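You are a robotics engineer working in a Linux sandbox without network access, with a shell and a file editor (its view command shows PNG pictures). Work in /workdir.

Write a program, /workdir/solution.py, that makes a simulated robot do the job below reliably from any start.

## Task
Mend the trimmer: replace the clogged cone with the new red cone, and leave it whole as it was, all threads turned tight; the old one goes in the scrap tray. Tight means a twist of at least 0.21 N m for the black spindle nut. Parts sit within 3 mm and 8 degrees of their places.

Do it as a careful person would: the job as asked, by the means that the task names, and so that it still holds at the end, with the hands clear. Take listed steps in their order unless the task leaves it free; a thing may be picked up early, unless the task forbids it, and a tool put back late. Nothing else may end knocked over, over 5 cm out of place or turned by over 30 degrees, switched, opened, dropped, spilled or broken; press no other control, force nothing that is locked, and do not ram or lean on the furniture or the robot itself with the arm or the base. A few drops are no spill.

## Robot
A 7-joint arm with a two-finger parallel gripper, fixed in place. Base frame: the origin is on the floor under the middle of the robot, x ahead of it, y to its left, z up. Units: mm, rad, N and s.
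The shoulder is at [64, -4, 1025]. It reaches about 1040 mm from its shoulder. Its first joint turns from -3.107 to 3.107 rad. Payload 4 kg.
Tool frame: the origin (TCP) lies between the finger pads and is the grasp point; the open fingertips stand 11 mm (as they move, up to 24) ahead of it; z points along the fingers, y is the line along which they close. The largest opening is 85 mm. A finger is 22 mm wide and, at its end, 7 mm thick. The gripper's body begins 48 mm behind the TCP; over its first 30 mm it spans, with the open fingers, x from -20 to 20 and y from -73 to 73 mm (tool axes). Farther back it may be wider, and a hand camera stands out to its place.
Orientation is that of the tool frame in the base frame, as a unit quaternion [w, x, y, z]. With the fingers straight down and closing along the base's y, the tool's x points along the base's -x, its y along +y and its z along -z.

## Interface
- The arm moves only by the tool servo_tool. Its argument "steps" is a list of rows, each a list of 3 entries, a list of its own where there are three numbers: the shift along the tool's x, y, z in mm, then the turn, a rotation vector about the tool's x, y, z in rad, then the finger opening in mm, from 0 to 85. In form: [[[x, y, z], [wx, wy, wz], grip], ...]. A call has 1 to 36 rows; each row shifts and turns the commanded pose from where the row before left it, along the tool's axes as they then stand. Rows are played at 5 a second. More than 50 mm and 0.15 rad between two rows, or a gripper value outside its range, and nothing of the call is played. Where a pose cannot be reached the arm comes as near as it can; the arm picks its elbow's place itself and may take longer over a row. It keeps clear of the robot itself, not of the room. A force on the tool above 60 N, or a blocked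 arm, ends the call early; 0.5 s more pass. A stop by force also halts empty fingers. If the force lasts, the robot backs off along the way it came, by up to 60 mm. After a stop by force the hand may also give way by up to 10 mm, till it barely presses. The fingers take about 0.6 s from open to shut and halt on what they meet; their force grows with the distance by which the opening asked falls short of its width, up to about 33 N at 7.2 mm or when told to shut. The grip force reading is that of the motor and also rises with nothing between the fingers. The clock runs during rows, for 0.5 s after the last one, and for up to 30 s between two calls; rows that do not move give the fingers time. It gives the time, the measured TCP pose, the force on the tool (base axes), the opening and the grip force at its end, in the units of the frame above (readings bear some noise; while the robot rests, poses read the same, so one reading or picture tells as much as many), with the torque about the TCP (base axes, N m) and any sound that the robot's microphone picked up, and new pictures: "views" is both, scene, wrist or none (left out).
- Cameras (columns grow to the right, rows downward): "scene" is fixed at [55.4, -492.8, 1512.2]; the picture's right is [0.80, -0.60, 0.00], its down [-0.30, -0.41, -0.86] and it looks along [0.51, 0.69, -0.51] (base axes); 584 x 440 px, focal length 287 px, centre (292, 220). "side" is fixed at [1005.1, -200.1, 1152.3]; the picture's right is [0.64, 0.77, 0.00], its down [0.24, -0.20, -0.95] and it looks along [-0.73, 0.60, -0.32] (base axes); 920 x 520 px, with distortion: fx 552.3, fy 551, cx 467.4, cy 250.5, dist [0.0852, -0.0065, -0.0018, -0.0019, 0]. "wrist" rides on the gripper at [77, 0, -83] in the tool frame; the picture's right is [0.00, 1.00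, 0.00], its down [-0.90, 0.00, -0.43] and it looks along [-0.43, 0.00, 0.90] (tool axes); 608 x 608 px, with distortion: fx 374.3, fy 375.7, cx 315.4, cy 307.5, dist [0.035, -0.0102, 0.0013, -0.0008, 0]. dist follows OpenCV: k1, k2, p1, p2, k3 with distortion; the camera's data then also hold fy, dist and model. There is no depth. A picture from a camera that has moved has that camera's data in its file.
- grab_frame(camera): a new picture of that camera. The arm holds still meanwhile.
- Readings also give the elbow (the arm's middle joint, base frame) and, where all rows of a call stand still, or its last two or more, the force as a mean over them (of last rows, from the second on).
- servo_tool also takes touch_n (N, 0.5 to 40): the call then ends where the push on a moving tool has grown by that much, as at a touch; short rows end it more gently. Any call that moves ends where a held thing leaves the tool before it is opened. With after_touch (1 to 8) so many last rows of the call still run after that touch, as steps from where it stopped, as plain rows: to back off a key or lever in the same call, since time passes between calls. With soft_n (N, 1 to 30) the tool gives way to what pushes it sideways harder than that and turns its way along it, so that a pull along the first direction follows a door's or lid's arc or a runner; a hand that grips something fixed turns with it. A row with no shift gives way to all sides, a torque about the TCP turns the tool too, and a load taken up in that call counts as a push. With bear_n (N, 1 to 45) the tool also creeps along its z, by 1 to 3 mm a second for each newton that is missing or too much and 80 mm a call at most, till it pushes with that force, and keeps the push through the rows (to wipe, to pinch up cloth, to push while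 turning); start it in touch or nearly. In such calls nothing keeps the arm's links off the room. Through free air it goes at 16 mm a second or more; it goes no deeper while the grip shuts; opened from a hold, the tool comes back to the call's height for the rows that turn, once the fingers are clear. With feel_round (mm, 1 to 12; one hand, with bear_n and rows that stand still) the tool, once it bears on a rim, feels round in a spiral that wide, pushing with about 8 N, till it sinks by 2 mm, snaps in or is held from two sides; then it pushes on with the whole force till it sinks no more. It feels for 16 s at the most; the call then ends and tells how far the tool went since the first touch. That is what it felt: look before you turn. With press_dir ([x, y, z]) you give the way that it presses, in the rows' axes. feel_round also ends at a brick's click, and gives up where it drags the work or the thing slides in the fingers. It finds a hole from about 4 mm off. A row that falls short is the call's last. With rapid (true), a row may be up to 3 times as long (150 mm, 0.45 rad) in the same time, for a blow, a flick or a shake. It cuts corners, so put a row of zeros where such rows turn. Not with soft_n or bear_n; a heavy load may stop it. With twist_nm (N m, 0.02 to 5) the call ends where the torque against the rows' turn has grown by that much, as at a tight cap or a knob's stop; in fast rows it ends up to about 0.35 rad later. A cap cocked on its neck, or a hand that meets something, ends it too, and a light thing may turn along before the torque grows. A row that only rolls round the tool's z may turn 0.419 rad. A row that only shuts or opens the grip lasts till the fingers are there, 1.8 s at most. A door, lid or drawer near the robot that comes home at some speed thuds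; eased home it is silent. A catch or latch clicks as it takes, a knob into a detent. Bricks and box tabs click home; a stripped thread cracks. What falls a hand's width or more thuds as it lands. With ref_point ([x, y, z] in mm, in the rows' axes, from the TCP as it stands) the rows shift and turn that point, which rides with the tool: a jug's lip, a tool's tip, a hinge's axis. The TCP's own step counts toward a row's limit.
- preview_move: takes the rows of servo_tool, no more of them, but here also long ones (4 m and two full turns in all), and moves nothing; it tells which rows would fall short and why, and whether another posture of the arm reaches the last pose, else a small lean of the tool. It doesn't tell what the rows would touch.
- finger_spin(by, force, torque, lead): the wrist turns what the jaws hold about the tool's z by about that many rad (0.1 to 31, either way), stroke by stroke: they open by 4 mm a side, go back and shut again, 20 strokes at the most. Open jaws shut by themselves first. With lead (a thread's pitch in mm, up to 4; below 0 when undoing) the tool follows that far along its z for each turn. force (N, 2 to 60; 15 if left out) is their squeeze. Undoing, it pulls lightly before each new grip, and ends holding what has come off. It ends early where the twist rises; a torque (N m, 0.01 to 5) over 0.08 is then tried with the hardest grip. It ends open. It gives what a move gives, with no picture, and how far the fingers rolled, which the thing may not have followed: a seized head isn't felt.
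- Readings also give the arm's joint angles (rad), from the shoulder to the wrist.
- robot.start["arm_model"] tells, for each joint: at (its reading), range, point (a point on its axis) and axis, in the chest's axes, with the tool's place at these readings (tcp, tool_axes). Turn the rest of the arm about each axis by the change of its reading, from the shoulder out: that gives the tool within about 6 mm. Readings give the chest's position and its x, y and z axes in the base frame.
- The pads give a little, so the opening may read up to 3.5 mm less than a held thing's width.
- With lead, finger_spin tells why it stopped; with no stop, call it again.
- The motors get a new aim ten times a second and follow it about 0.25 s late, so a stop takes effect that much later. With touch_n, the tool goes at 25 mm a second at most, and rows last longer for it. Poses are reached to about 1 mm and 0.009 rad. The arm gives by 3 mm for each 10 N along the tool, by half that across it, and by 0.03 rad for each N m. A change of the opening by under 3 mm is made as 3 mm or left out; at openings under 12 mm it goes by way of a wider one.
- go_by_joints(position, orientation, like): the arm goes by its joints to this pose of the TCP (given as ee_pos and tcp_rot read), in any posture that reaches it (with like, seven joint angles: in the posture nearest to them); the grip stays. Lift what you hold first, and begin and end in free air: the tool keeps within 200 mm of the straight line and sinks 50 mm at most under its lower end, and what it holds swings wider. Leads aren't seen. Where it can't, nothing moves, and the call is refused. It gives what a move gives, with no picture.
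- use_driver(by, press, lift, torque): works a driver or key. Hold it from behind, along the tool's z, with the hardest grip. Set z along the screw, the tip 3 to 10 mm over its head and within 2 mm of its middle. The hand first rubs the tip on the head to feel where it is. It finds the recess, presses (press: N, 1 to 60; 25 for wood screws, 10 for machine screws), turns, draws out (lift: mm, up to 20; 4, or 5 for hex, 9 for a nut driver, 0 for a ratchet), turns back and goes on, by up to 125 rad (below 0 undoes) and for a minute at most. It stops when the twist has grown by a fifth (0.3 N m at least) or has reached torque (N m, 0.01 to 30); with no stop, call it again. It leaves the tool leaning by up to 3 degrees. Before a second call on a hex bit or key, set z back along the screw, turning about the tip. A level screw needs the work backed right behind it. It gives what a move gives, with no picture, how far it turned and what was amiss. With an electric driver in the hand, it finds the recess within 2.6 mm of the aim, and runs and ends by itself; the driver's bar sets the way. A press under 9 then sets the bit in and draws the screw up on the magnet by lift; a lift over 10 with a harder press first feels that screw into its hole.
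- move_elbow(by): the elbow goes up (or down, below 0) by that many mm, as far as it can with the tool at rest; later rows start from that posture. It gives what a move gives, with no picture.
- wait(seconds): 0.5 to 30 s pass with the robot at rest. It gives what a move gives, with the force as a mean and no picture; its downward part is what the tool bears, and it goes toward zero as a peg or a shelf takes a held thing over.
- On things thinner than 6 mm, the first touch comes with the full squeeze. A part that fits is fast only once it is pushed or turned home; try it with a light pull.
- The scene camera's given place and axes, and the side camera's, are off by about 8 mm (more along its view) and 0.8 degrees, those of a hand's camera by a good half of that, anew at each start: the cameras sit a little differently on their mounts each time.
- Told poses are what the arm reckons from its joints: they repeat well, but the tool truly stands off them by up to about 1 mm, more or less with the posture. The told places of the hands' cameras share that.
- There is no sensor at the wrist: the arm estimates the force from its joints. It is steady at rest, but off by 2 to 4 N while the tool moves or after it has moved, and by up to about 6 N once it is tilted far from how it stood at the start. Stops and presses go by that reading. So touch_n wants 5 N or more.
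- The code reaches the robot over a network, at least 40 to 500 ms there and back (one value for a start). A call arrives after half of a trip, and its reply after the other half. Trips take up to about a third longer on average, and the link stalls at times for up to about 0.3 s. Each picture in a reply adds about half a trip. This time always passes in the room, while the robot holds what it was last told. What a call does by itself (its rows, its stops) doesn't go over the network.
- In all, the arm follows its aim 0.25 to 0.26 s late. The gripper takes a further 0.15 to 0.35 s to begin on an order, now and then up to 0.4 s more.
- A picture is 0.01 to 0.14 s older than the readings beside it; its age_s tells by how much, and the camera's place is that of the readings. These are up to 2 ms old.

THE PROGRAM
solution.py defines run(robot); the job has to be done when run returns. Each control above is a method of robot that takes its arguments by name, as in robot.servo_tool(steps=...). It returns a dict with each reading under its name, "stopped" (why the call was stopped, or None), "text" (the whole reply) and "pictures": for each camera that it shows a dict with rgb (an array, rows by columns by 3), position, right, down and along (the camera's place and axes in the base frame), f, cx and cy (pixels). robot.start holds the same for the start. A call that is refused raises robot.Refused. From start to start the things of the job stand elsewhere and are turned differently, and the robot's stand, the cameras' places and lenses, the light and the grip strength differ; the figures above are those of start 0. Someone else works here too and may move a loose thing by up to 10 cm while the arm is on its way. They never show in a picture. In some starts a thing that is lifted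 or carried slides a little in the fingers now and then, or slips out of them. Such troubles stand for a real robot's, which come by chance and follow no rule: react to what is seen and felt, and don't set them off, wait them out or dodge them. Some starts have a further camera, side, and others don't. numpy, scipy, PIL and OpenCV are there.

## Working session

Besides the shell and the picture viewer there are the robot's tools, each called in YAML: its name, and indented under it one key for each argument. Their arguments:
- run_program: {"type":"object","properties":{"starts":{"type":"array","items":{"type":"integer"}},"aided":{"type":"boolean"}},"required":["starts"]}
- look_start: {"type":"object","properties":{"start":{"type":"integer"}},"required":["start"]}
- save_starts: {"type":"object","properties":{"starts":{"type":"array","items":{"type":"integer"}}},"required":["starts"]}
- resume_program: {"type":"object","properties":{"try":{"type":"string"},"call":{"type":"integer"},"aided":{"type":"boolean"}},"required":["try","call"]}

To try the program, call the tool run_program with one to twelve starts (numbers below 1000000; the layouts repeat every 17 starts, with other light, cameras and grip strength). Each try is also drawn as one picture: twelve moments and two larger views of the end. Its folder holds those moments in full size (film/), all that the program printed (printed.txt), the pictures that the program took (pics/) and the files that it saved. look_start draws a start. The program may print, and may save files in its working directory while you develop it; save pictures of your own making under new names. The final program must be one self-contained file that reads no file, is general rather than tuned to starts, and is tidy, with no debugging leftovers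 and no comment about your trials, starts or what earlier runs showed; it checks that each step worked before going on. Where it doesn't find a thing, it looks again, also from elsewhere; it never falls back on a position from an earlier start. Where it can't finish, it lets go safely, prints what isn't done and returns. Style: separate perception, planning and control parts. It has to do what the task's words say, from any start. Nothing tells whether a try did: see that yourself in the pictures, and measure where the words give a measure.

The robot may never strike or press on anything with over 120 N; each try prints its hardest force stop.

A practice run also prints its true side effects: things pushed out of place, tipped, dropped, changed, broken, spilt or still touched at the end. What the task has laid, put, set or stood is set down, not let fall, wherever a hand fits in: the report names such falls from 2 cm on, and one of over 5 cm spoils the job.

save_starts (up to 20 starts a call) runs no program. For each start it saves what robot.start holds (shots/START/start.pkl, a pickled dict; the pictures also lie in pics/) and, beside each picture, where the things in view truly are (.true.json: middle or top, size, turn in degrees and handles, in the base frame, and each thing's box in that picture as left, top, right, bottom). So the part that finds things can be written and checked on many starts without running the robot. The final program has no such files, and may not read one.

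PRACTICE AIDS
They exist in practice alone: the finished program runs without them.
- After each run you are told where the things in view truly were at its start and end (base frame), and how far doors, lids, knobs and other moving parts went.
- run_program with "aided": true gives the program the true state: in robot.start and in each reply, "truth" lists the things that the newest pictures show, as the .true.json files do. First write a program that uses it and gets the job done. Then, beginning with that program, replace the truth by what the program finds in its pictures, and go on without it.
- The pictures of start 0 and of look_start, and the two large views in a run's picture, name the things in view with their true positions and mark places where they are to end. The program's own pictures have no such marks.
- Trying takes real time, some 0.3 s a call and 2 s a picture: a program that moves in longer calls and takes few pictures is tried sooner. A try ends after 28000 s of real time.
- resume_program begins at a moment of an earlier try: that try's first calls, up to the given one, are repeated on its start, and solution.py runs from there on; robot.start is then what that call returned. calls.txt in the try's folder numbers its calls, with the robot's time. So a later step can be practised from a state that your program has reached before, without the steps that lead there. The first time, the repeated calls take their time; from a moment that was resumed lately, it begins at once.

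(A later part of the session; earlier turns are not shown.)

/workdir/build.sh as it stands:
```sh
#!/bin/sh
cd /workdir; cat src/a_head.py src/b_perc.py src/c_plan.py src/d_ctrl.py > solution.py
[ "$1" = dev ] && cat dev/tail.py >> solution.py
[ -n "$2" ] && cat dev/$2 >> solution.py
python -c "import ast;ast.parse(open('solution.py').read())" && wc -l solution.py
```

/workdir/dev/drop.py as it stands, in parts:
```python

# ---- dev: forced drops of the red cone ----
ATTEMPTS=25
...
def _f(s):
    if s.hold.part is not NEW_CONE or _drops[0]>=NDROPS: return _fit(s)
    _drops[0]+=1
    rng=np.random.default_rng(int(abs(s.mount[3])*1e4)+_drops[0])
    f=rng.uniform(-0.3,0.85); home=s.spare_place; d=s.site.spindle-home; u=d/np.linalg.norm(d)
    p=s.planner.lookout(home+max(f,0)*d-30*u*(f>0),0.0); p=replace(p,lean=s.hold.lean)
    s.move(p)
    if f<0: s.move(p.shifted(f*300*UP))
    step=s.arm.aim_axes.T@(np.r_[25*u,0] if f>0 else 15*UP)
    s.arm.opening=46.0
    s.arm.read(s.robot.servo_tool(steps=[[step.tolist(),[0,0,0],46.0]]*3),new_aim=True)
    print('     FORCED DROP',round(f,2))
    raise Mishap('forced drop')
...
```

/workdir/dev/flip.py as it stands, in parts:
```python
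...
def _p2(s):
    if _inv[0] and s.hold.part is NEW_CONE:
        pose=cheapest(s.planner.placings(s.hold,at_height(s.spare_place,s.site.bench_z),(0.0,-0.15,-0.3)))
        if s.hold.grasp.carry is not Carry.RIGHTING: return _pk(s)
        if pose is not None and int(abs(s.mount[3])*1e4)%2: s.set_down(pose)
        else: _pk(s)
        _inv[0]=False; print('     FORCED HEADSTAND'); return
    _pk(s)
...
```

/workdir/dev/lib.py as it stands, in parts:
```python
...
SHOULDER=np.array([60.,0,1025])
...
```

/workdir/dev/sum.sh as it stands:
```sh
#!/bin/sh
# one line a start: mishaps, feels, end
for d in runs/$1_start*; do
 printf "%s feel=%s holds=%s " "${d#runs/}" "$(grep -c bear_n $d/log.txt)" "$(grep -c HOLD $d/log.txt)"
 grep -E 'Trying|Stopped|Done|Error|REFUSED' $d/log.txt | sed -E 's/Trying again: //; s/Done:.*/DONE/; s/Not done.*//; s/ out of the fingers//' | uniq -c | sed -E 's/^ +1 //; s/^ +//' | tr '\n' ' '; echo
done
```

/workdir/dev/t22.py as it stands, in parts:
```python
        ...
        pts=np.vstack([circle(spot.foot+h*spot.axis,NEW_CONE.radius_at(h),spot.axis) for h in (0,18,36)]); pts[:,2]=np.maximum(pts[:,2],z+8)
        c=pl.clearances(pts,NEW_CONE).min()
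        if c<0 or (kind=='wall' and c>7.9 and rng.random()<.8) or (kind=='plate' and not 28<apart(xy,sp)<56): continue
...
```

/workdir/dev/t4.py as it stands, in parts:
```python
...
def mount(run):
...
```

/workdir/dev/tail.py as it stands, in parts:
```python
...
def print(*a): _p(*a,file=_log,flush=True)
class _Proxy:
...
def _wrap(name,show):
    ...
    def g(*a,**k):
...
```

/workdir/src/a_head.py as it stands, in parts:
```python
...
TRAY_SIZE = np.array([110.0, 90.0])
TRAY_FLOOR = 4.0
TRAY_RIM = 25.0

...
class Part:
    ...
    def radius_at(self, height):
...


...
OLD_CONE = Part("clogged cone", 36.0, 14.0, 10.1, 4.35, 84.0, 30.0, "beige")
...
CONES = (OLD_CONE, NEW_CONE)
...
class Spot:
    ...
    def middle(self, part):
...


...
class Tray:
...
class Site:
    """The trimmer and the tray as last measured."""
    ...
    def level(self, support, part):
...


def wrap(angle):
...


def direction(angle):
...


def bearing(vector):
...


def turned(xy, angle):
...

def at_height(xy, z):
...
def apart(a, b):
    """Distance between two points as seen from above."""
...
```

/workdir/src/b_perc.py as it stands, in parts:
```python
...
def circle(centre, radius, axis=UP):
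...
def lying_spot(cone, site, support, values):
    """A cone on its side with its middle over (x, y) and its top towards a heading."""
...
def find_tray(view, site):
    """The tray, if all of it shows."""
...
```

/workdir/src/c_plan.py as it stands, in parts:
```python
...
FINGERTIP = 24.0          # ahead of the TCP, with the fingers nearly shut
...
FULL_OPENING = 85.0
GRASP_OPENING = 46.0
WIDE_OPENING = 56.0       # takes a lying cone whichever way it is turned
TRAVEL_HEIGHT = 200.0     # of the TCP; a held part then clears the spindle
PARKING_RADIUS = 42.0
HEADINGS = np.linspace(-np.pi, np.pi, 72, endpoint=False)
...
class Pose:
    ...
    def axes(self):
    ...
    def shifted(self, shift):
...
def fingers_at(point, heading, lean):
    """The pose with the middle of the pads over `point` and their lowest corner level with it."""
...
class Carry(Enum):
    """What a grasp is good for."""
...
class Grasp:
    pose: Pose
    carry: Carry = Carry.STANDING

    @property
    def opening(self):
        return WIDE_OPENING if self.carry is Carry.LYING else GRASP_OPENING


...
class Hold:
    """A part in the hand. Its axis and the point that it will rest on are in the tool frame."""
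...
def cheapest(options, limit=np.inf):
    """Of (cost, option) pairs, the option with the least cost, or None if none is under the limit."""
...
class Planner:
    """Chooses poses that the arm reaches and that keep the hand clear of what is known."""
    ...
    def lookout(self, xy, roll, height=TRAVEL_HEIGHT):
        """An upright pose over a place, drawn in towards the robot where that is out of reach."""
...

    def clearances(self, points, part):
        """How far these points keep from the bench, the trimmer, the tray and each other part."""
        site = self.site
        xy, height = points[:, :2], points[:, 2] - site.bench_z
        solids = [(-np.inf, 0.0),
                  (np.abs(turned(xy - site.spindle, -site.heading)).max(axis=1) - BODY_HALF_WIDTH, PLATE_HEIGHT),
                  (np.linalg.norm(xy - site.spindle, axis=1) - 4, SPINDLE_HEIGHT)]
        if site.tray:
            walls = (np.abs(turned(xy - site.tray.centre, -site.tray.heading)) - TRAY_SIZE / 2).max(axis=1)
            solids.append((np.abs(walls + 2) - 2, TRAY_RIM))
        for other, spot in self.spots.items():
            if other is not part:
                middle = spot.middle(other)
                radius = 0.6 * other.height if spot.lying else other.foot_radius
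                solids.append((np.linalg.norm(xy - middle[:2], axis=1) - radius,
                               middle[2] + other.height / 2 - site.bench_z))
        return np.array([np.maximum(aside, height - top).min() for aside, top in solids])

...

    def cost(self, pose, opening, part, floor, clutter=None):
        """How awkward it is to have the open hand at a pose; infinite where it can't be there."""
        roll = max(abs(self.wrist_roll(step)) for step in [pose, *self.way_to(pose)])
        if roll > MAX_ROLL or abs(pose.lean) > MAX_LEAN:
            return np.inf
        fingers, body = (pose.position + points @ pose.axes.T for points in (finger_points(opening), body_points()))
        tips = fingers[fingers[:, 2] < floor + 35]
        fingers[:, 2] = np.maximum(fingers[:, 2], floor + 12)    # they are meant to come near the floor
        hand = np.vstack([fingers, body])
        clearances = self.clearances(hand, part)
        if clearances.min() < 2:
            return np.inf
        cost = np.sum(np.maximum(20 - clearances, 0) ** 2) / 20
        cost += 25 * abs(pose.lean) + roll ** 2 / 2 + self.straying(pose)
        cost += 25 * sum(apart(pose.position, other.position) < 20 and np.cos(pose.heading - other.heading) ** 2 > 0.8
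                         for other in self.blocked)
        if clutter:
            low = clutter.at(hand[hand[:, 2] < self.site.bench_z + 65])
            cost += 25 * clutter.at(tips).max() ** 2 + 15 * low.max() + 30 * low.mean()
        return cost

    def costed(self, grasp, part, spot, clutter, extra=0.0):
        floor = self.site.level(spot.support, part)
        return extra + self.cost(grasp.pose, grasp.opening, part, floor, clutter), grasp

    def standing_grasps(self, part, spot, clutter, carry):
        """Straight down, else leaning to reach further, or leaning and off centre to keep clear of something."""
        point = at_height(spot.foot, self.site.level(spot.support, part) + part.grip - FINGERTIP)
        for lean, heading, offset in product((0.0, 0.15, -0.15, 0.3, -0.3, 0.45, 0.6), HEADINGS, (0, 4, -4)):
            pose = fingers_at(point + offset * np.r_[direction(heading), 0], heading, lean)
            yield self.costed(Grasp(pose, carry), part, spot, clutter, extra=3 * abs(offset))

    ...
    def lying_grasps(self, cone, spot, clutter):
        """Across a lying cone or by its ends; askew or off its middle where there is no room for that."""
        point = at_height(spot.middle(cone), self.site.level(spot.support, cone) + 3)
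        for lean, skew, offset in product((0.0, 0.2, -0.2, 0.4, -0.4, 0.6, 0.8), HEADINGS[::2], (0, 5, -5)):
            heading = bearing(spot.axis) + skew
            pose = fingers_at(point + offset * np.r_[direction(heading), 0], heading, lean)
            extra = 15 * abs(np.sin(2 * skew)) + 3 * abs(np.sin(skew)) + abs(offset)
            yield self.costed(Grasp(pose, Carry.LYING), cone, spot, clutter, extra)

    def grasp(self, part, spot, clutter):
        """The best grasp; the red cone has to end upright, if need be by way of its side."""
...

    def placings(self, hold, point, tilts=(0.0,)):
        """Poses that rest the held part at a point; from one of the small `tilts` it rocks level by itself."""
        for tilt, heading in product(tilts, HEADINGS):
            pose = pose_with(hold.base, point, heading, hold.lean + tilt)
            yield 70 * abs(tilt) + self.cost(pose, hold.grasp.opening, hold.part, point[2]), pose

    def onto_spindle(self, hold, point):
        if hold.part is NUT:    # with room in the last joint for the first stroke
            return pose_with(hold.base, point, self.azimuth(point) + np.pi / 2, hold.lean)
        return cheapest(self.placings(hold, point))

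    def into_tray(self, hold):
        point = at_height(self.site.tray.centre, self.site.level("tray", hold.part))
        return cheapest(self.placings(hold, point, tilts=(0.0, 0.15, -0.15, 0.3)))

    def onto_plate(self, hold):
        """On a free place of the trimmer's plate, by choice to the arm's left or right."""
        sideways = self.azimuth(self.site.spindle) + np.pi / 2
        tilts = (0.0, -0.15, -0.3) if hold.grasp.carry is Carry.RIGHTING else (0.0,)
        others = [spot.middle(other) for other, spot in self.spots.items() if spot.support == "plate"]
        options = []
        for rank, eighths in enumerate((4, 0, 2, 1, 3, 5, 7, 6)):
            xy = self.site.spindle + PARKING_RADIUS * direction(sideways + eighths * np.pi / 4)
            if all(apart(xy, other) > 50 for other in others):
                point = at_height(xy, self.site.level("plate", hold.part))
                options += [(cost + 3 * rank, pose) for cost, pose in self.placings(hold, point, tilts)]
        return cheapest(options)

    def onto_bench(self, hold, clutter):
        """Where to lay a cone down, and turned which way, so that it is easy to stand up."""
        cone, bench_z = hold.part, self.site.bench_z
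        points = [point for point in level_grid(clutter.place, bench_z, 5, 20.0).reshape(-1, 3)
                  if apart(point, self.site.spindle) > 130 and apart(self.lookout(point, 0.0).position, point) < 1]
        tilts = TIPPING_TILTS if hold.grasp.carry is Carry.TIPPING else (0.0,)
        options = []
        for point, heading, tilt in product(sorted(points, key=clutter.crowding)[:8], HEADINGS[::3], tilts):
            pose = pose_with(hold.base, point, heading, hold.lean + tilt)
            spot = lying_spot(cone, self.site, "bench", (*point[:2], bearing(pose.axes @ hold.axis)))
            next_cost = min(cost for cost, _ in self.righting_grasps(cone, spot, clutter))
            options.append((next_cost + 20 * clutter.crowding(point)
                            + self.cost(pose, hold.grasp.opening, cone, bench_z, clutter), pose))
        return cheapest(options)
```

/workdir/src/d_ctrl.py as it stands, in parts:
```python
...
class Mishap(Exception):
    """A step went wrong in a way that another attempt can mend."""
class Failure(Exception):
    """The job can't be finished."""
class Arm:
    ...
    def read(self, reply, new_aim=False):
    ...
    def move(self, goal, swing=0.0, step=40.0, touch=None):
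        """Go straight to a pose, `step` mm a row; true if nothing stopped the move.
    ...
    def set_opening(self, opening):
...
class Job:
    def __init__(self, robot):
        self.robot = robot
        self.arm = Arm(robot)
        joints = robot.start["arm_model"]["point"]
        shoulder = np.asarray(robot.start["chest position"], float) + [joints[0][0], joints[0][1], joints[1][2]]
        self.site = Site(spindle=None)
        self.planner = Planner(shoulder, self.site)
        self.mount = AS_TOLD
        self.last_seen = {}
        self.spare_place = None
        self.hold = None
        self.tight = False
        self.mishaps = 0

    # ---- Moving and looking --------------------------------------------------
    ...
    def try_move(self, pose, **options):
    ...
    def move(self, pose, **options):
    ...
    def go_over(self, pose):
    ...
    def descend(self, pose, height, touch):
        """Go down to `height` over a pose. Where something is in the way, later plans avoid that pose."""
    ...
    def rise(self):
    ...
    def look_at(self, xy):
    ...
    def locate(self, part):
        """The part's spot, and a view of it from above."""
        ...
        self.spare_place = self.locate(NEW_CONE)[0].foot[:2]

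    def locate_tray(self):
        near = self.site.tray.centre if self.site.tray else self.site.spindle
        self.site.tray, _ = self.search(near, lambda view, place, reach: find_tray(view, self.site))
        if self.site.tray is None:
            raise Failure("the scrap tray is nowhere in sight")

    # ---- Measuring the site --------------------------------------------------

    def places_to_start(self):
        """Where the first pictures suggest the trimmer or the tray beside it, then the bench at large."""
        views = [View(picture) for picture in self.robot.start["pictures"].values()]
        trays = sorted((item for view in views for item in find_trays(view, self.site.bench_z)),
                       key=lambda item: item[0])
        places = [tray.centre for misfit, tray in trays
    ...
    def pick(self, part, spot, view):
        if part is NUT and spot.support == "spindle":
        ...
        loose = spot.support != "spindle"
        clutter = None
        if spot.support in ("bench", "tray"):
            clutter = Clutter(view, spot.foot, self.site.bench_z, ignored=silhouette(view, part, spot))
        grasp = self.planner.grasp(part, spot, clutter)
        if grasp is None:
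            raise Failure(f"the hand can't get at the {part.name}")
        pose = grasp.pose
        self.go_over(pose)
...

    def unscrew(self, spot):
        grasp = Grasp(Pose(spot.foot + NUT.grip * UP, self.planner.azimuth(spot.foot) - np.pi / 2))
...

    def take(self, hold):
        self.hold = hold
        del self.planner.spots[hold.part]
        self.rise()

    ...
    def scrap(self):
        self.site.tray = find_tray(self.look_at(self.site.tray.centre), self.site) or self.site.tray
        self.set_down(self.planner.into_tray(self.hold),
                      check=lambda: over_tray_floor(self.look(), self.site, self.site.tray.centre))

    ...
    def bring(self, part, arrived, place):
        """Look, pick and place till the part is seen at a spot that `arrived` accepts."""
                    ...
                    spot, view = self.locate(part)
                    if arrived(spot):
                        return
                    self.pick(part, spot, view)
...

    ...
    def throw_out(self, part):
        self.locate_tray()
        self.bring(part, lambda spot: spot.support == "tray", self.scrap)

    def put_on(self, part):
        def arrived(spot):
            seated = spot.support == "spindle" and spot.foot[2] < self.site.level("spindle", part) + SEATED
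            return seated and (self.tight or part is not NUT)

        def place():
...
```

View /tmp/tray.png

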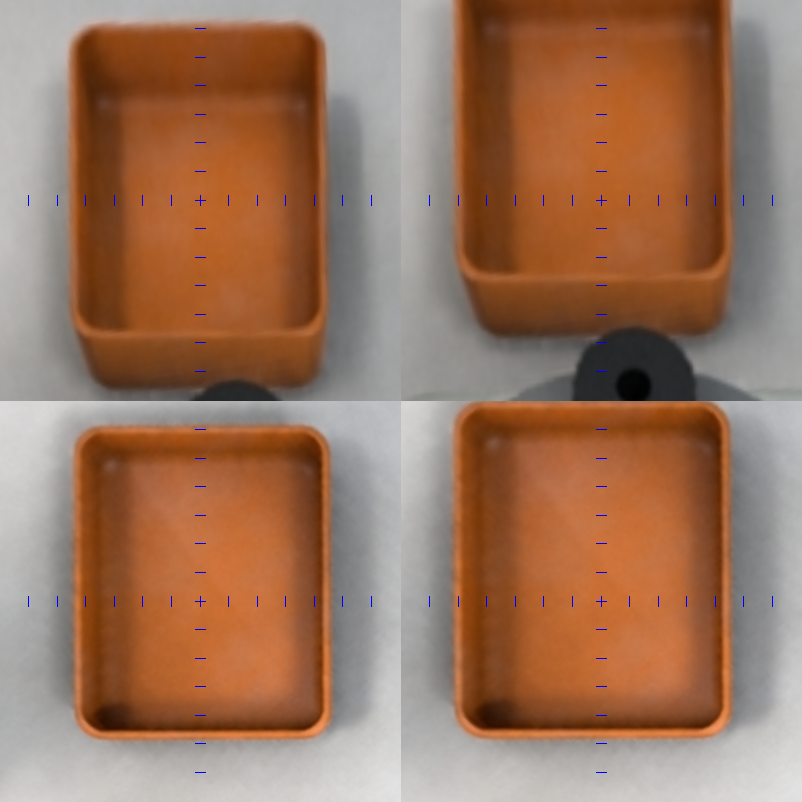

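```bash
cd /workdir && cp -r src src_v2 && python - <<'E'
def sub(p,a,b,n=1):
    s=open(p).read(); assert s.count(a)==n,(p,a,s.count(a)); open(p,'w').write(s.replace(a,b))
p='src/a_head.py'
sub(p,"TRAY_FLOOR = 4.0\n","TRAY_WALL = 3.0\nTRAY_FLOOR = 4.0\n")
p='src/c_plan.py'
sub(p,"WIDE_OPENING = 56.0       # takes a lying cone whichever way it is turned\n","")
sub(p,"""    carry: Carry = Carry.STANDING

    @property
    def opening(self):
        return WIDE_OPENING if self.carry is Carry.LYING else GRASP_OPENING
""","""    carry: Carry = Carry.STANDING
    opening: float = GRASP_OPENING
""")
sub(p,"""    def clearances(self, points, part):
        \"\"\"How far these points keep from the bench, the trimmer, the tray and each other part.\"\"\"""",
"""    def clearances(self, points, part, support):
        \"\"\"How far points of a hand at work on `support` keep from the bench, trimmer, tray and other parts.\"\"\"""")
sub(p,"""            walls = (np.abs(turned(xy - site.tray.centre, -site.tray.heading)) - TRAY_SIZE / 2).max(axis=1)
            solids.append((np.abs(walls + 2) - 2, TRAY_RIM))
""","""            outside = (np.abs(turned(xy - site.tray.centre, -site.tray.heading)) - TRAY_SIZE / 2).max(axis=1)
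            solids.append((-outside - TRAY_WALL if support == "tray" else outside, TRAY_RIM))
""")
sub(p,"def cost(self, pose, opening, part, floor, clutter=None):","def cost(self, pose, opening, part, support, clutter=None):")
sub(p,"""        tips = fingers[fingers[:, 2] < floor + 35]
""","""        floor = self.site.level(support, part)
        tips = fingers[fingers[:, 2] < floor + 35]
""")
sub(p,"clearances = self.clearances(hand, part)","clearances = self.clearances(hand, part, support)")
sub(p,"""        floor = self.site.level(spot.support, part)
        return extra + self.cost(grasp.pose, grasp.opening, part, floor, clutter), grasp
""","""        return extra + self.cost(grasp.pose, grasp.opening, part, spot.support, clutter), grasp
""")
sub(p,"""        point = at_height(spot.foot, self.site.level(spot.support, part) + part.grip - FINGERTIP)
""","""        point = at_height(spot.foot, self.site.level(spot.support, part) + part.grip - FINGERTIP)
        if spot.support == "tray" and part in CONES:    # by its upper end, clear of the rim
            point[2] = self.site.bench_z + TRAY_RIM + 3
""")
sub(p,"""        for lean, skew, offset in product((0.0, 0.2, -0.2, 0.4, -0.4, 0.6, 0.8), HEADINGS[::2], (0, 5, -5)):
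            heading = bearing(spot.axis) + skew
            pose = fingers_at(point + offset * np.r_[direction(heading), 0], heading, lean)
            extra = 15 * abs(np.sin(2 * skew)) + 3 * abs(np.sin(skew)) + abs(offset)
            yield self.costed(Grasp(pose, Carry.LYING), cone, spot, clutter, extra)
""","""        leans = (0.0, 0.2, -0.2, 0.4, -0.4, 0.6, 0.8)
        for lean, skew, offset, play in product(leans, HEADINGS[::2], (0, 5, -5), (12, 4)):
            heading = bearing(spot.axis) + skew
            pose = fingers_at(point + offset * np.r_[direction(heading), 0], heading, lean)
            width = round(np.abs(direction(skew)) @ [2 * cone.foot_radius, cone.height])
            extra = 15 * abs(np.sin(2 * skew)) + 3 * abs(np.sin(skew)) + abs(offset) + 40 / play
            yield self.costed(Grasp(pose, Carry.LYING, float(width + play)), cone, spot, clutter, extra)
""")
sub(p,"""    def placings(self, hold, point, tilts=(0.0,)):
        \"\"\"Poses that rest the held part at a point; from one of the small `tilts` it rocks level by itself.\"\"\"
""","""    def placings(self, hold, xy, support, tilts=(0.0,)):
        \"\"\"Poses that rest the held part at a place; from one of the small `tilts` it rocks level by itself.\"\"\"
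        point = at_height(xy, self.site.level(support, hold.part))
""")
sub(p,"hold.grasp.opening, hold.part, point[2]), pose","hold.grasp.opening, hold.part, support), pose")
sub(p,"""        return cheapest(self.placings(hold, point))
""","""        return cheapest(self.placings(hold, point, "spindle"))
""")
sub(p,"""        point = at_height(self.site.tray.centre, self.site.level("tray", hold.part))
        return cheapest(self.placings(hold, point, tilts=(0.0, 0.15, -0.15, 0.3)))
""","""        return cheapest(self.placings(hold, self.site.tray.centre, "tray", tilts=(0.0, 0.15, -0.15, 0.3)))
""")
sub(p,"""                point = at_height(xy, self.site.level("plate", hold.part))
                options += [(cost + 3 * rank, pose) for cost, pose in self.placings(hold, point, tilts)]
""","""                options += [(cost + 3 * rank, pose) for cost, pose in self.placings(hold, xy, "plate", tilts)]
""")
sub(p,"self.cost(pose, hold.grasp.opening, cone, bench_z, clutter)",'self.cost(pose, hold.grasp.opening, cone, "bench", clutter)')
p='src/d_ctrl.py'
sub(p,"""        self.hold = None
        self.tight = False
""","""        self.hold = None
        self.fallen = set()    # parts that slipped out and have yet to be taken up and set down
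        self.tight = False
""")
sub(p,"""        clutter = None
        if spot.support in ("bench", "tray"):
""","""        clutter = None
        if spot.support == "tray":    # the part's fall may have shifted it
            view = self.look_at(self.site.tray.centre)
            self.site.tray = find_tray(view, self.site) or self.site.tray
        if spot.support in ("bench", "tray"):
""")
sub(p,"""        self.hold = hold
        del self""","""        self.hold = hold
        self.fallen.discard(hold.part)
        del self""")
sub(p,"""            self.hold = None
        if not self.hold and 16 < self.arm.width < GRASP_OPENING - 3:
""","""            self.fallen.add(self.hold.part)
            self.hold = None
        if not self.hold and self.arm.opening == 0 and self.arm.width > 16:
""")
sub(p,"""        \"\"\"Look, pick and place till the part is seen at a spot that `arrived` accepts.\"\"\"""",
"""        \"\"\"Look, pick and place till the part has been set down at a spot that `arrived` accepts.\"\"\"""")
sub(p,"                    if arrived(spot):\n","                    if arrived(spot) and part not in self.fallen:\n")
sub(p,"""        self.bring(part, lambda spot: spot.support == "tray", self.scrap)
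""","""        try:
            self.bring(part, lambda spot: spot.support == "tray", self.scrap)
        except Failure:
            if self.hold or self.locate(part)[0].support != "tray":
                raise
            print(f"Not done: the {part.name} fell into the tray and couldn't be taken up to be set down.")
""")
E
sed -i "s/s.planner.placings(s.hold,at_height(s.spare_place,s.site.bench_z),/s.planner.placings(s.hold,s.spare_place,'bench',/" dev/flip.py
sed -i 's/pl.clearances(pts,NEW_CONE)/pl.clearances(pts,NEW_CONE,sup)/' dev/t22.py
cat > dev/t24.py <<'E'
from lib import *
import pickle,time
from collections import Counter
rng=np.random.default_rng(1); tot=Counter()
for s in (0,1,6,11):
    sp,hd,tr,home=pickle.load(open(f'/tmp/lay{s}.pkl','rb'))
    site=Site(sp,740.,hd,Tray(tr,hd)); pl=Planner(SHOULDER,site)
    n=0
    while n<25:
        # roll from a random place till a wall is met
        xy=tr+turned(rng.uniform(-1,1,2)*[40,30],hd); h=rng.uniform(-4,4); sg=rng.choice([-1,1]); ok=None
        for k in range(100):
            spot=lying_spot(OLD_CONE,site,'tray',(*xy,h))
            pts=np.vstack([circle(spot.foot+a*spot.axis,OLD_CONE.radius_at(a),spot.axis) for a in (0,36)])
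            if (np.abs(turned(pts[:,:2]-tr,-hd))-TRAY_SIZE/2+3).max()>0: break
            ok=spot; xy=xy+sg*direction(h+np.pi/2); h-=sg/111
        if ok is None: continue
        n+=1; t=time.time(); g=pl.grasp(OLD_CONE,ok,None); t=time.time()-t
        p=g and pl.into_tray(Hold(OLD_CONE,g,g.pose.axes.T@(at_height(ok.middle(OLD_CONE),744)-g.pose.position),g.pose.axes.T@ok.axis))
        tot[s,g is not None,p is not None]+=1
        if s==0: print(turned(ok.middle(OLD_CONE)[:2]-tr,-hd).round(),round(wrap(bearing(ok.axis)-hd),2),g and (g.opening,g.pose.lean,round(wrap(g.pose.heading-bearing(ok.axis)),2)),round(t,1))
print(tot)
E
cd dev && python t24.py
```

```text
[-11. -28.] -3.09 (48.0, 0.0, np.float64(-1.57)) 0.8
[ -7. -26.] 3.03 (48.0, 0.0, np.float64(-1.57)) 0.8
[  2. -24.] 2.97 (52.0, 0.0, np.float64(-1.4)) 0.5
[-35.   7.] -1.95 (44.0, 0.0, np.float64(1.75)) 0.5
[-17.  27.] -3.12 (48.0, 0.0, np.float64(-1.57)) 0.5
[ 31. -16.] -2.11 None 0.5
[36. 12.] -1.18 None 0.5
[32. 22.] 1.9 None 0.4
[ 12. -28.] -2.91 (52.0, 0.0, np.float64(-1.75)) 0.5
[29. -5.] -2.35 (46.0, 0.0, np.float64(2.62)) 0.5
[ 19. -22.] 2.77 (44.0, 0.4, np.float64(-1.4)) 0.5
[-17.  20.] -2.05 (32.0, 0.0, np.float64(3.14)) 0.6
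[-35.  19.] -1.38 None 0.5
[-10. -24.] -2.6 (57.0, 0.0, np.float64(-2.09)) 0.6
[31.  6.] -2.0 (40.0, 0.0, np.float64(1.57)) 0.6
[ 3. 20.] -2.43 (58.0, 0.0, np.float64(-2.27)) 0.5
[16. 25.] 2.72 (44.0, 0.0, np.float64(-1.4)) 0.4
[-28. -24.] 2.95 None 0.5
[ 4. 21.] 2.16 (54.0, 0.0, np.float64(-0.52)) 0.5
[26. 24.] -2.87 None 0.4
[30. -9.] -2.05 (40.0, 0.0, np.float64(-1.57)) 0.5
[-15. -25.] -2.74 (47.0, 0.0, np.float64(-1.92)) 0.5
[-33.   4.] 2.21 (49.0, 0.0, np.float64(-2.09)) 0.5
[22. 23.] 2.48 None 0.4
[  4. -28.] -3.09 (48.0, 0.0, np.float64(-1.57)) 0.5
Counter({(0, True, True): 18, (6, True, True): 18, (1, True, True): 15, (11, True, True): 13, (11, False, False): 12, (1, False, False): 10, (0, False, False): 7, (6, False, False): 7})
```

```bash
cd /workdir && python - <<'E'
def sub(p,a,b,n=1):
    s=open(p).read(); assert s.count(a)==n,(p,a,s.count(a)); open(p,'w').write(s.replace(a,b))
p='src/c_plan.py'
sub(p,"""    def placings(self""","""    def nudge(self, cone, spot):
        \"\"\"A stroke of the shut fingertips just over the tray's rim, which takes a lying cone's wide end inwards.

        Gives (start, shift), or None.
        \"\"\"
        inwards = at_height(direction(bearing(self.site.tray.centre - spot.foot[:2])), 0.0)
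        point = at_height(spot.foot - 30 * inwards, self.site.bench_z + TRAY_RIM + 2.5)
        starts = [fingers_at(point, heading, lean) for lean, heading in product((0.0, 0.15, 0.3, 0.45), HEADINGS)]
        shift = 32 * inwards
        return cheapest((sum(self.cost(pose, 0.0, cone, "tray") for pose in (start, start.shifted(shift))),
                         (start, shift)) for start in starts)

    def placings(self""")
p='src/d_ctrl.py'
sub(p,"""    # ---- Measuring the site""","""    def recheck_tray(self):
        \"\"\"Measure the tray anew from above; gives the view.\"\"\"
        view = self.look_at(self.site.tray.centre)
        self.site.tray = find_tray(view, self.site) or self.site.tray
        return view

    # ---- Measuring the site""")
sub(p,"""            view = self.look_at(self.site.tray.centre)
            self.site.tray = find_tray(view, self.site) or self.site.tray
        if spot""","""            view = self.recheck_tray()
        if spot""")
sub(p,"""        self.site.tray = find_tray(self.look_at(self.site.tray.centre), self.site) or self.site.tray
""","""        self.recheck_tray()
""")
sub(p,"""        if grasp is None:
            raise Failure(f"the hand can't get at the {part.name}")
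""","""        if grasp is None and spot.support == "tray" and self.nudge(part, spot):
            raise Mishap(f"the {part.name} had to be moved off the tray's wall first")
        if grasp is None:
            raise Failure(f"the hand can't get at the {part.name}")
""")
sub(p,"""    def unscrew(self, spot):""","""    def nudge(self, cone, spot):
        \"\"\"Stroke a cone off the tray's wall; true if that could be done and left the tray in its place.\"\"\"
        stroke = self.planner.nudge(cone, spot)
        if stroke is None:
            return False
        (start, shift), before = stroke, self.site.tray.centre
        self.go_over(start)
        self.arm.set_opening(0.0)
        self.descend(start, 0.0, touch=8)
        self.try_move(start.shifted(shift), step=2.0, touch=8)
        self.rise()
        self.arm.set_opening(FULL_OPENING)
        self.recheck_tray()
        return apart(before, self.site.tray.centre) < 6

    def unscrew(self, spot):""")
E
cat > dev/drop2.py <<'E'

# ---- dev: forced drops of the old cone into the tray ----
ATTEMPTS=25
_scrap=Job.scrap; _drops=[0]; NDROPS=4
def _f(s):
    if _drops[0]>=NDROPS: return _scrap(s)
    _drops[0]+=1
    rng=np.random.default_rng(int(abs(s.mount[3])*1e4)+_drops[0])
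    u=np.r_[direction(rng.uniform(-4,4)),0]
    p=s.planner.lookout(s.site.tray.centre+rng.uniform(-12,12,2),0.0,rng.uniform(110,200)); p=replace(p,lean=s.hold.lean)
    s.go_over(p); s.move(p.shifted(-20*u))
    step=s.arm.aim_axes.T@(8*u)
    s.arm.opening=50.0
    s.arm.read(s.robot.servo_tool(steps=[[step.tolist(),[0,0,0],50.0]]*4),new_aim=True)
    print('     FORCED DROP')
    raise Mishap('forced drop')
Job.scrap=_f
def _stop(s,p): raise Failure('harness end')
Job.put_on=_stop
_wrap('find_tray',lambda a,r:r and (r.centre.round(1),round(r.heading,2)))
E
./build.sh dev drop2.py; sed -i 's/^        tot\[s,g is not None,p is not None\]+=1/        tot[s,g is not None,p is not None,g is None and pl.nudge(OLD_CONE,ok) is not None]+=1/; s/^        if s==0: print.*//' dev/t24.py; cd dev; python t24.py
```

```text
1407 solution.py
Counter({(0, True, True, False): 18, (6, True, True, False): 18, (1, True, True, False): 15, (11, True, True, False): 13, (11, False, False, True): 12, (1, False, False, True): 10, (0, False, False, True): 7, (6, False, False, True): 7})
```

run_program:
  starts: [91,86,93,94]
  aided: true

```text
start 91: the program ran to its end; ended at 524 s after 179 calls; force stops 0; side effects: at cone worn was dropped, not set down; picture: runs/019_start91/film.png
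truly, at the start (base frame, mm): red cone middle [599.0, 115.0, 758.0], turned 85.0 degrees; steel flange middle [565.0, 0.0, 864.0], turned -90.0 degrees; black spindle nut middle [565.0, 0.0, 877.0], turned -90.0 degrees; clogged cone middle [565.0, 0.0, 842.0], turned -90.0 degrees; scrap tray top [550.0, -190.0, 744.0], turned -90.0 degrees; scrap tray middle [550.0, -190.0, 752.0], turned -90.0 degrees; arch trimmer middle [565.0, 0.0, 811.0], turned -90.0 degrees
truly, at the end (base frame, mm): red cone middle [599.0, 115.0, 758.0], turned 85.0 degrees; steel flange middle [567.0, 40.0, 824.0], turned 0.0 degrees; black spindle nut middle [566.0, -42.0, 828.0], turned 91.0 degrees; clogged cone middle [551.0, -189.0, 762.0], turned -8.0 degrees; scrap tray top [550.0, -190.0, 744.0], turned -90.0 degrees; scrap tray middle [550.0, -190.0, 752.0], turned -90.0 degrees; arch trimmer middle [565.0, 0.0, 811.0], turned -90.0 degrees; kitchen scale tare button middle [704.0, -325.0, 759.0], slid to -0.0 (shut 0.0, open 2.0); cast brush middle [710.0, -30.0, 748.0], turned -82.0 degrees; kitchen scale middle [790.0, -270.0, 749.0], turned -90.0 degrees; plaster mixing bowl middle [770.0, -475.0, 783.0], turned -90.0 degrees; dial middle [730.0, 160.0, 788.0], turned to 0.0 degrees (shut 0.0, open 355.0)
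truly, parts that move: kitchen scale tare button slides from 0 (shut) to 2 (open) mm: -0 at the start, -0 to -0 on the way, -0 at the end; dial turns from 0 (shut) to 355 (open) degrees: 0 at the start, 0 to 0 on the way, 0 at the end; bath time dial turns from 0 (shut) to 270 (open) degrees: 0 at the start, 0 to 0 on the way, 0 at the end; top blue cabinet drawer slides from 0 (shut) to 315 (open) mm: 0 at the start, 0 to 0 on the way, 0 at the end; start key slides from 0 (shut) to 2 (open) mm: -0 at the start, -0 to -0 on the way, -0 at the end; curing box door turns from 0 (shut) to 115 (open) degrees: 0 at the start, 0 to 0 on the way, 0 at the end; second blue cabinet drawer slides from 0 (shut) to 315 (open) mm: 0 at the start, 0 to 0 on the way, 0 at the end

start 86: the program ran to its end; ended at 537 s after 176 calls; force stops 0; side effects: at cone worn was dropped, not set down; picture: runs/019_start86/film.png
truly, at the start (base frame, mm): red cone middle [394.0, 518.0, 758.0], turned 156.0 degrees; steel flange middle [611.0, 400.0, 864.0], turned -45.0 degrees; black spindle nut middle [611.0, 400.0, 877.0], turned -45.0 degrees; clogged cone middle [611.0, 400.0, 842.0], turned -45.0 degrees; scrap tray top [735.0, 255.0, 744.0], turned -45.0 degrees
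truly, at the end (base frame, mm): red cone middle [394.0, 518.0, 758.0], turned 156.0 degrees; steel flange middle [587.0, 434.0, 824.0], turned 47.0 degrees; black spindle nut middle [635.0, 367.0, 828.0], turned 140.0 degrees; clogged cone middle [734.0, 255.0, 762.0], turned 28.0 degrees; scrap tray top [736.0, 255.0, 744.0], turned -45.0 degrees; scrap tray middle [736.0, 255.0, 752.0], turned -45.0 degrees; arch trimmer middle [611.0, 400.0, 811.0], turned -45.0 degrees; kitchen scale tare button middle [940.0, 268.0, 759.0], slid to -0.0 (shut 0.0, open 2.0); cast brush middle [735.0, 481.0, 748.0], turned -37.0 degrees; kitchen scale middle [962.0, 368.0, 749.0], turned -45.0 degrees
truly, parts that move: kitchen scale tare button slides from 0 (shut) to 2 (open) mm: -0 at the start, -0 to -0 on the way, -0 at the end; dial turns from 0 (shut) to 355 (open) degrees: 0 at the start, 0 to 0 on the way, 0 at the end; bath time dial turns from 0 (shut) to 270 (open) degrees: 0 at the start, 0 to 0 on the way, 0 at the end; bath go key slides from 0 (shut) to 2 (open) mm: -0 at the start, -0 to -0 on the way, -0 at the end; curing time dial turns from 0 (shut) to 270 (open) degrees: 0 at the start, 0 to 0 on the way, 0 at the end; top blue cabinet drawer slides from 0 (shut) to 315 (open) mm: 0 at the start, 0 to 0 on the way, 0 at the end; start key slides from 0 (shut) to 2 (open) mm: -0 at the start, -0 to -0 on the way, -0 at the end; curing box door turns from 0 (shut) to 115 (open) degrees: 0 at the start, 0 to 0 on the way, 0 at the end

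start 93: the program ran to its end; ended at 479 s after 163 calls; force stops 0; side effects: at cone worn was dropped, not set down; picture: runs/019_start93/film.png
truly, at the start (base frame, mm): red cone middle [481.0, 512.0, 758.0], turned -83.0 degrees; steel flange middle [541.0, 400.0, 864.0], turned -45.0 degrees; black spindle nut middle [541.0, 400.0, 877.0], turned -45.0 degrees; clogged cone middle [541.0, 400.0, 842.0], turned -45.0 degrees; scrap tray top [665.0, 255.0, 744.0], turned -45.0 degrees; arch trimmer middle [541.0, 400.0, 811.0], turned -45.0 degrees; scrap tray middle [665.0, 255.0, 752.0], turned -45.0 degrees
truly, at the end (base frame, mm): red cone middle [481.0, 512.0, 758.0], turned -83.0 degrees; steel flange middle [512.0, 432.0, 824.0], turned 46.0 degrees; black spindle nut middle [567.0, 366.0, 828.0], turned 144.0 degrees; clogged cone middle [665.0, 255.0, 762.0], turned 18.0 degrees; scrap tray top [664.0, 255.0, 744.0], turned -45.0 degrees; scrap tray middle [664.0, 255.0, 752.0], turned -45.0 degrees; arch trimmer middle [541.0, 400.0, 811.0], turned -45.0 degrees; kitchen scale tare button middle [869.0, 268.0, 759.0], slid to -0.0 (shut 0.0, open 2.0); cast brush middle [664.0, 481.0, 748.0], turned -37.0 degrees; kitchen scale middle [891.0, 368.0, 749.0], turned -45.0 degrees; plaster mixing bowl middle [1022.0, 209.0, 783.0], turned -45.0 degrees; dial middle [544.0, 630.0, 788.0], turned to 0.0 degrees (shut 0.0, open 355.0)
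truly, parts that move: kitchen scale tare button slides from 0 (shut) to 2 (open) mm: -0 at the start, -0 to -0 on the way, -0 at the end; dial turns from 0 (shut) to 355 (open) degrees: 0 at the start, 0 to 0 on the way, 0 at the end; bath time dial turns from 0 (shut) to 270 (open) degrees: 0 at the start, 0 to 0 on the way, 0 at the end; curing time dial turns from 0 (shut) to 270 (open) degrees: 0 at the start, 0 to 0 on the way, 0 at the end; bath go key slides from 0 (shut) to 2 (open) mm: -0 at the start, -0 to -0 on the way, -0 at the end; start key slides from 0 (shut) to 2 (open) mm: -0 at the start, -0 to -0 on the way, -0 at the end; curing box door turns from 0 (shut) to 115 (open) degrees: 0 at the start, 0 to 0 on the way, 0 at the end

start 94: the program ran to its end; ended at 552 s after 187 calls; force stops 0; side effects: at cone worn was dropped, not set down; picture: runs/019_start94/film.png
truly, at the start (base frame, mm): red cone middle [683.0, 118.0, 758.0], turned 143.0 degrees; steel flange middle [665.0, 0.0, 864.0], turned -90.0 degrees; black spindle nut middle [665.0, 0.0, 877.0], turned -90.0 degrees; clogged cone middle [665.0, 0.0, 842.0], turned -90.0 degrees; scrap tray top [650.0, -190.0, 744.0], turned -90.0 degrees
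truly, at the end (base frame, mm): red cone middle [683.0, 118.0, 758.0], turned 143.0 degrees; steel flange middle [664.0, 41.0, 824.0], turned 12.0 degrees; black spindle nut middle [664.0, -44.0, 828.0], turned -91.0 degrees; clogged cone middle [648.0, -193.0, 756.0], turned -71.0 degrees; scrap tray top [650.0, -192.0, 744.0], turned -90.0 degrees; scrap tray middle [650.0, -192.0, 752.0], turned -90.0 degrees; arch trimmer middle [665.0, 0.0, 811.0], turned -90.0 degrees; kitchen scale tare button middle [804.0, -325.0, 759.0], slid to -0.0 (shut 0.0, open 2.0); cast brush middle [810.0, -30.0, 748.0], turned -82.0 degrees; kitchen scale middle [890.0, -270.0, 749.0], turned -90.0 degrees; plaster mixing bowl middle [870.0, -475.0, 783.0], turned -90.0 degrees; dial middle [830.0, 160.0, 788.0], turned to 0.0 degrees (shut 0.0, open 355.0)
truly, parts that move: kitchen scale tare button slides from 0 (shut) to 2 (open) mm: -0 at the start, -0 to -0 on the way, -0 at the end; dial turns from 0 (shut) to 355 (open) degrees: 0 at the start, 0 to 0 on the way, 0 at the end; bath time dial turns from 0 (shut) to 270 (open) degrees: 0 at the start, 0 to 0 on the way, 0 at the end; curing time dial turns from 0 (shut) to 270 (open) degrees: 0 at the start, 0 to 0 on the way, 0 at the end; bath go key slides from 0 (shut) to 2 (open) mm: -0 at the start, -0 to -0 on the way, -0 at the end; top blue cabinet drawer slides from 0 (shut) to 315 (open) mm: 0 at the start, 0 to 0 on the way, 0 at the end; curing box door turns from 0 (shut) to 115 (open) degrees: 0 at the start, 0 to 0 on the way, 0 at the end; second blue cabinet drawer slides from 0 (shut) to 315 (open) mm: 0 at the start, 0 to 0 on the way, 0 at the end
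```

```bash
cd /workdir && dev/sum.sh 019; cat > dev/brief2.sh <<'E'
#!/bin/sh
sed -n '/HOLD clogged/,$p' runs/$1/log.txt | grep -E 'Trying|Stopped|Not done|HOLD|find_part|find_tray|find_in|LOOK|Error|REFUSED|over_tray' | sed -E 's/LOOK.*(clogged \[[^;]*;).*/LOOK \1/' | awk '/LOOK/{l=$0;next} /find_part/{print l, $0;next} {print}' | sed -E "s/ +/ /g; s/find_part //; s/clogged cone//; s/array//; s/np.float64//" | cut -c1-130
E
chmod +x dev/brief2.sh; dev/brief2.sh 019_start91; echo; dev/brief2.sh 019_start86
```

```text
019_start86 feel=0 holds=7 4 forced drop. Stopped: harness end.  
019_start91 feel=0 holds=8 2 forced drop. the clogged cone slipped. 2 forced drop. Stopped: harness end.  
019_start93 feel=0 holds=7 4 forced drop. Stopped: harness end.  
019_start94 feel=0 holds=7 3 forced drop. 2 the clogged cone had to be moved off the tray's wall first. forced drop. Stopped: harness end.  
 HOLD  STANDING [ 0.7 -0. 29.8] 0.0 0.0 25.5
Trying again: forced drop.
 85 LOOK clogged [542.0, -225.0, 762.0] t0; ('', ('tray', [543.6, -225.4, 743.9], ''))
 87 LOOK clogged [542.0, -225.0, 762.0] t0; ('', ('tray', [543.6, -225.3, 743.9], ''))
 find_tray (([ 550.5, -190.5]), (1.56))
 find_in_place ('', ('tray', [543.6, -225.4, 743.9], ''), [0.97])
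 find_in_place ('', ('tray', [543.5, -225.5, 743.9], ''), [0.87])
 HOLD  STANDING [ 0. -0. 47.7] 0.0 0.0 22.1
Trying again: forced drop.
104 LOOK clogged [559.0, -171.0, 762.0] t0; ('', ('tray', [560.3, -170.4, 743.9], ''))
106 LOOK clogged [559.0, -171.0, 762.0] t0; ('', ('tray', [560.6, -170.5, 743.9], ''))
 find_tray (([ 551.3, -188.4]), (1.57))
 find_in_place ('', ('tray', [560.5, -170.6, 743.9], ''), [0.98])
 find_in_place ('', ('tray', [560.4, -170.9, 743.9], ''), [0.97])
 HOLD  STANDING [-0. 0. 47.5] 0.0 0.0 22.1
Trying again: the  slipped out of the fingers.
120 LOOK clogged [552.0, -170.0, 762.0] t0; ('', ('tray', [553.2, -169.8, 743.9], ''))
 find_tray (([ 550.6, -189.5]), (1.57))
 find_in_place ('', ('tray', [553.4, -169.9, 743.9], ''), [0.97])
 find_in_place ('', ('tray', [553.5, -169.9, 743.9], ''), [0.92])
 HOLD  STANDING [ 1.2 0. 47.8] 0.0 0.0 21.6
Trying again: forced drop.
137 LOOK clogged [565.0, -172.0, 762.0] t0; ('', ('tray', [566.9, -172.3, 743.9], ''))
 find_tray (([ 550.9, -190.8]), (1.57))
 find_in_place ('', ('tray', [566.3, -172.1, 743.9], ''), [0.96])
 find_in_place ('', ('tray', [566.6, -172.2, 743.9], ''), [0.98])
 HOLD  STANDING [-0. 0. 48.2] 0.0 0.0 21.6
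Trying again: forced drop.
155 LOOK clogged [574.0, -175.0, 762.0] t0; ('', ('tray', [575.8, -175.3, 743.9], ''))
157 LOOK clogged [574.0, -175.0, 762.0] t0; ('', ('tray', [575.8, -175.3, 743.9], ''))
 find_tray (([ 550.8, -188.9]), (1.57))
 find_in_place ('', ('tray', [575.7, -175.5, 743.9], ''), [0.93])
 find_in_place ('', ('tray', [575.5, -175.5, 743.9], ''), [0.71])
 HOLD  STANDING [-0.3 0. 47.7] 0.0 0.0 22.1
 find_tray (([ 551., -189.]), (1.57))
 over_tray_floor True
178 LOOK clogged [551.0, -189.0, 762.0] t0; ('', ('tray', [552.1, -188.8, 743.9], ''))
Stopped: harness end. Not done: put on the red cone; put on the flange; screw the nut on tight.

 HOLD  STANDING [-0.2 -0. 29.5] 0.0 0.0 25.9
Trying again: forced drop.
 82 LOOK clogged [728.0, 252.0, 762.0] t0; ('', ('tray', [728.4, 252.8, 745.5], ''))
 find_tray (([736.1, 254.3]), (2.36))
 find_in_place ('', ('tray', [728.5, 252.6, 745.5], ''), [0.97])
 find_in_place ('', ('tray', [728.6, 252.6, 745.5], ''), [0.9])
 HOLD  STANDING [-5.3 -0. 49.1] 0.15 0.15 21.2
Trying again: forced drop.
107 LOOK clogged [715.0, 257.0, 756.0] t96; ('', ('tray', [697.8, 254.1, 759.5], [0.96, 0.27, -0.11]))
 find_tray (([735.7, 257.4]), (2.36))
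 find_in_place ('', ('tray', [697.3, 253.0, 759.5], [0.96, 0.28, -0.11]), [0.11])
 HOLD  LYING [-3. 0. 28.8] 0.2 0.2 25.9
Trying again: forced drop.
128 LOOK clogged [756.0, 254.0, 756.0] t96; ('', ('tray', [769.5, 267.0, 759.5], [-0.75, -0.66, -0.11]))
130 LOOK clogged [756.0, 254.0, 756.0] t96; ('', ('tray', [769.5, 266.9, 759.5], [-0.74, -0.66, -0.11]))
 find_tray (([735.2, 255.8]), (2.36))
 find_in_place ('', ('tray', [769.7, 266.8, 759.5], [-0.74, -0.66, -0.11]), [0.21])
 HOLD  LYING [-3.1 0. 29.1] 0.2 0.2 25.9
Trying again: forced drop.
150 LOOK clogged [710.0, 263.0, 762.0] t180; ('', ('tray', [710.3, 263.7, 781.5], [-0.0, -0.0, -1.0]))
 find_tray (([736.3, 254.7]), (2.35))
 find_in_place ('', ('tray', [710.3, 263.6, 781.5], [-0.0, -0.0, -1.0]), [])
 find_in_place ('', ('tray', [710.1, 263.4, 781.5], [-0.0, -0.0, -1.0]), [0.13])
 HOLD  STANDING [-5.9 -0. 49.8] 0.15 0.15 27.7
 find_tray (([735.4, 255.9]), (2.36))
 over_tray_floor True
175 LOOK clogged [734.0, 255.0, 762.0] t180; ('', ('tray', [734.1, 256.1, 781.5], [-0.0, -0.0, -1.0]))
Stopped: harness end. Not done: put on the red cone; put on the flange; screw the nut on tight.
```

```bash
cd /workdir && cat > dev/stop.py <<'E'

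def _stop(s,p): raise Failure('harness end')
Job.put_on=_stop
_wrap('find_tray',lambda a,r:r and (r.centre.round(1),round(r.heading,2)))
E
./build.sh dev stop.py; sed -n 78,84p runs/018_start91/calls.txt | cut -c1-200; dev/brief2.sh 019_start94 | sed -n '12,40p'
```

```text
1391 solution.py
78 350.1 s servo_tool
79 351.9 s servo_tool
80 352.9 s move_elbow
81 354.6 s servo_tool
82 358.7 s servo_tool
83 358.9 s grab_frame
84 361.3 s servo_tool
 HOLD  LYING [ 0.1 -0. 26.8] 0.0 0.0 36.1
Trying again: forced drop.
120 LOOK clogged [619.0, -217.0, 756.0] t96; ('', ('tray', [619.8, -201.7, 757.9], [-0.12, -0.99, -0.11]))
122 LOOK clogged [619.0, -217.0, 756.0] t96; ('', ('tray', [620.0, -201.4, 757.9], [-0.13, -0.99, -0.11]))
 find_tray (([ 648.5, -192.6]), (1.57))
 find_tray (([ 648.6, -191.3]), (1.57))
Trying again: the  had to be moved off the tray's wall first.
134 LOOK clogged [632.0, -215.0, 756.0] t96; ('', ('tray', [634.7, -200.2, 757.9], [-0.19, -0.97, -0.11]))
 find_tray (([ 648.3, -194.2]), (1.57))
 find_tray (([ 648.2, -193. ]), (1.57))
Trying again: the  had to be moved off the tray's wall first.
146 LOOK clogged [650.0, -207.0, 756.0] t96; ('', ('tray', [653.8, -189.7, 757.9], [-0.22, -0.97, -0.11]))
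 find_tray (([ 648.3, -191.3]), (1.57))
 find_in_place ('', ('tray', [654.5, -188.9, 757.9], [-0.22, -0.97, -0.11]), [])
 HOLD  LYING [ 0.2 -0. 26.5] 0.0 0.0 25.1
Trying again: forced drop.
164 LOOK clogged [546.0, -137.0, 752.0] t96; ('', ('bench', [576.1, -148.0, 775.9], [-0.0, -0.0, -1.0]))
166 LOOK clogged [546.0, -137.0, 752.0] t96; ('', ('bench', [563.6, -141.2, 753.9], [-0.98, 0.15, -0.11]))
168 LOOK clogged [546.0, -137.0, 752.0] t96; ('', ('bench', [562.7, -141.0, 753.9], [-0.98, 0.14, -0.11]))
 find_in_place ('', ('bench', [563.5, -140.8, 753.9], [-0.98, 0.15, -0.11]), [0.18])
 HOLD  LYING [ 0.3 -0. 26.9] 0.0 0.0 25.1
 find_tray (([ 648.6, -193.3]), (1.57))
 over_tray_floor True
186 LOOK clogged [648.0, -193.0, 756.0] t96; ('', ('tray', [665.1, -195.7, 757.9], [-0.99, 0.05, -0.11]))
Stopped: harness end. Not done: put on the red cone; put on the flange; screw the nut on tight.
```

run_program:
  starts: [91]
  aided: true

```text
start 91: the program ran to its end; ended at 382 s after 91 calls; force stops 0; side effects: none; picture: runs/020_start91/film.png
truly, at the start (base frame, mm): red cone middle [599.0, 115.0, 758.0], turned 85.0 degrees; steel flange middle [565.0, 0.0, 864.0], turned -90.0 degrees; black spindle nut middle [565.0, 0.0, 877.0], turned -90.0 degrees; clogged cone middle [565.0, 0.0, 842.0], turned -90.0 degrees; scrap tray top [550.0, -190.0, 744.0], turned -90.0 degrees; scrap tray middle [550.0, -190.0, 752.0], turned -90.0 degrees; arch trimmer middle [565.0, 0.0, 811.0], turned -90.0 degrees
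truly, at the end (base frame, mm): red cone middle [599.0, 115.0, 758.0], turned 85.0 degrees; steel flange middle [566.0, 41.0, 824.0], turned 0.0 degrees; black spindle nut middle [566.0, -43.0, 828.0], turned 99.0 degrees; clogged cone middle [552.0, -189.0, 762.0], turned -11.0 degrees; scrap tray top [550.0, -190.0, 744.0], turned -90.0 degrees; scrap tray middle [550.0, -190.0, 752.0], turned -90.0 degrees; arch trimmer middle [565.0, 0.0, 811.0], turned -90.0 degrees; kitchen scale tare button middle [704.0, -325.0, 759.0], slid to -0.0 (shut 0.0, open 2.0); cast brush middle [710.0, -30.0, 748.0], turned -82.0 degrees; kitchen scale middle [790.0, -270.0, 749.0], turned -90.0 degrees; plaster mixing bowl middle [770.0, -475.0, 783.0], turned -90.0 degrees; dial middle [730.0, 160.0, 788.0], turned to 0.0 degrees (shut 0.0, open 355.0)
truly, parts that move: kitchen scale tare button slides from 0 (shut) to 2 (open) mm: -0 at the start, -0 to -0 on the way, -0 at the end; dial turns from 0 (shut) to 355 (open) degrees: 0 at the start, 0 to 0 on the way, 0 at the end; bath time dial turns from 0 (shut) to 270 (open) degrees: 0 at the start, 0 to 0 on the way, 0 at the end; top blue cabinet drawer slides from 0 (shut) to 315 (open) mm: 0 at the start, 0 to 0 on the way, 0 at the end; start key slides from 0 (shut) to 2 (open) mm: -0 at the start, -0 to -0 on the way, -0 at the end; curing box door turns from 0 (shut) to 115 (open) degrees: 0 at the start, 0 to 0 on the way, 0 at the end; second blue cabinet drawer slides from 0 (shut) to 315 (open) mm: 0 at the start, 0 to 0 on the way, 0 at the end
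```

```bash
cd /workdir && dev/brief2.sh 020_start91
```

```text
 HOLD  STANDING [-0.8 -0. 29.9] 0.0 0.0 25.5
 find_tray (([ 551.4, -188.5]), (1.57))
 over_tray_floor True
 90 LOOK clogged [552.0, -189.0, 762.0] t0; ('', ('tray', [553.5, -188.8, 743.9], ''))
Stopped: harness end. Not done: put on the red cone; put on the flange; screw the nut on tight.
```

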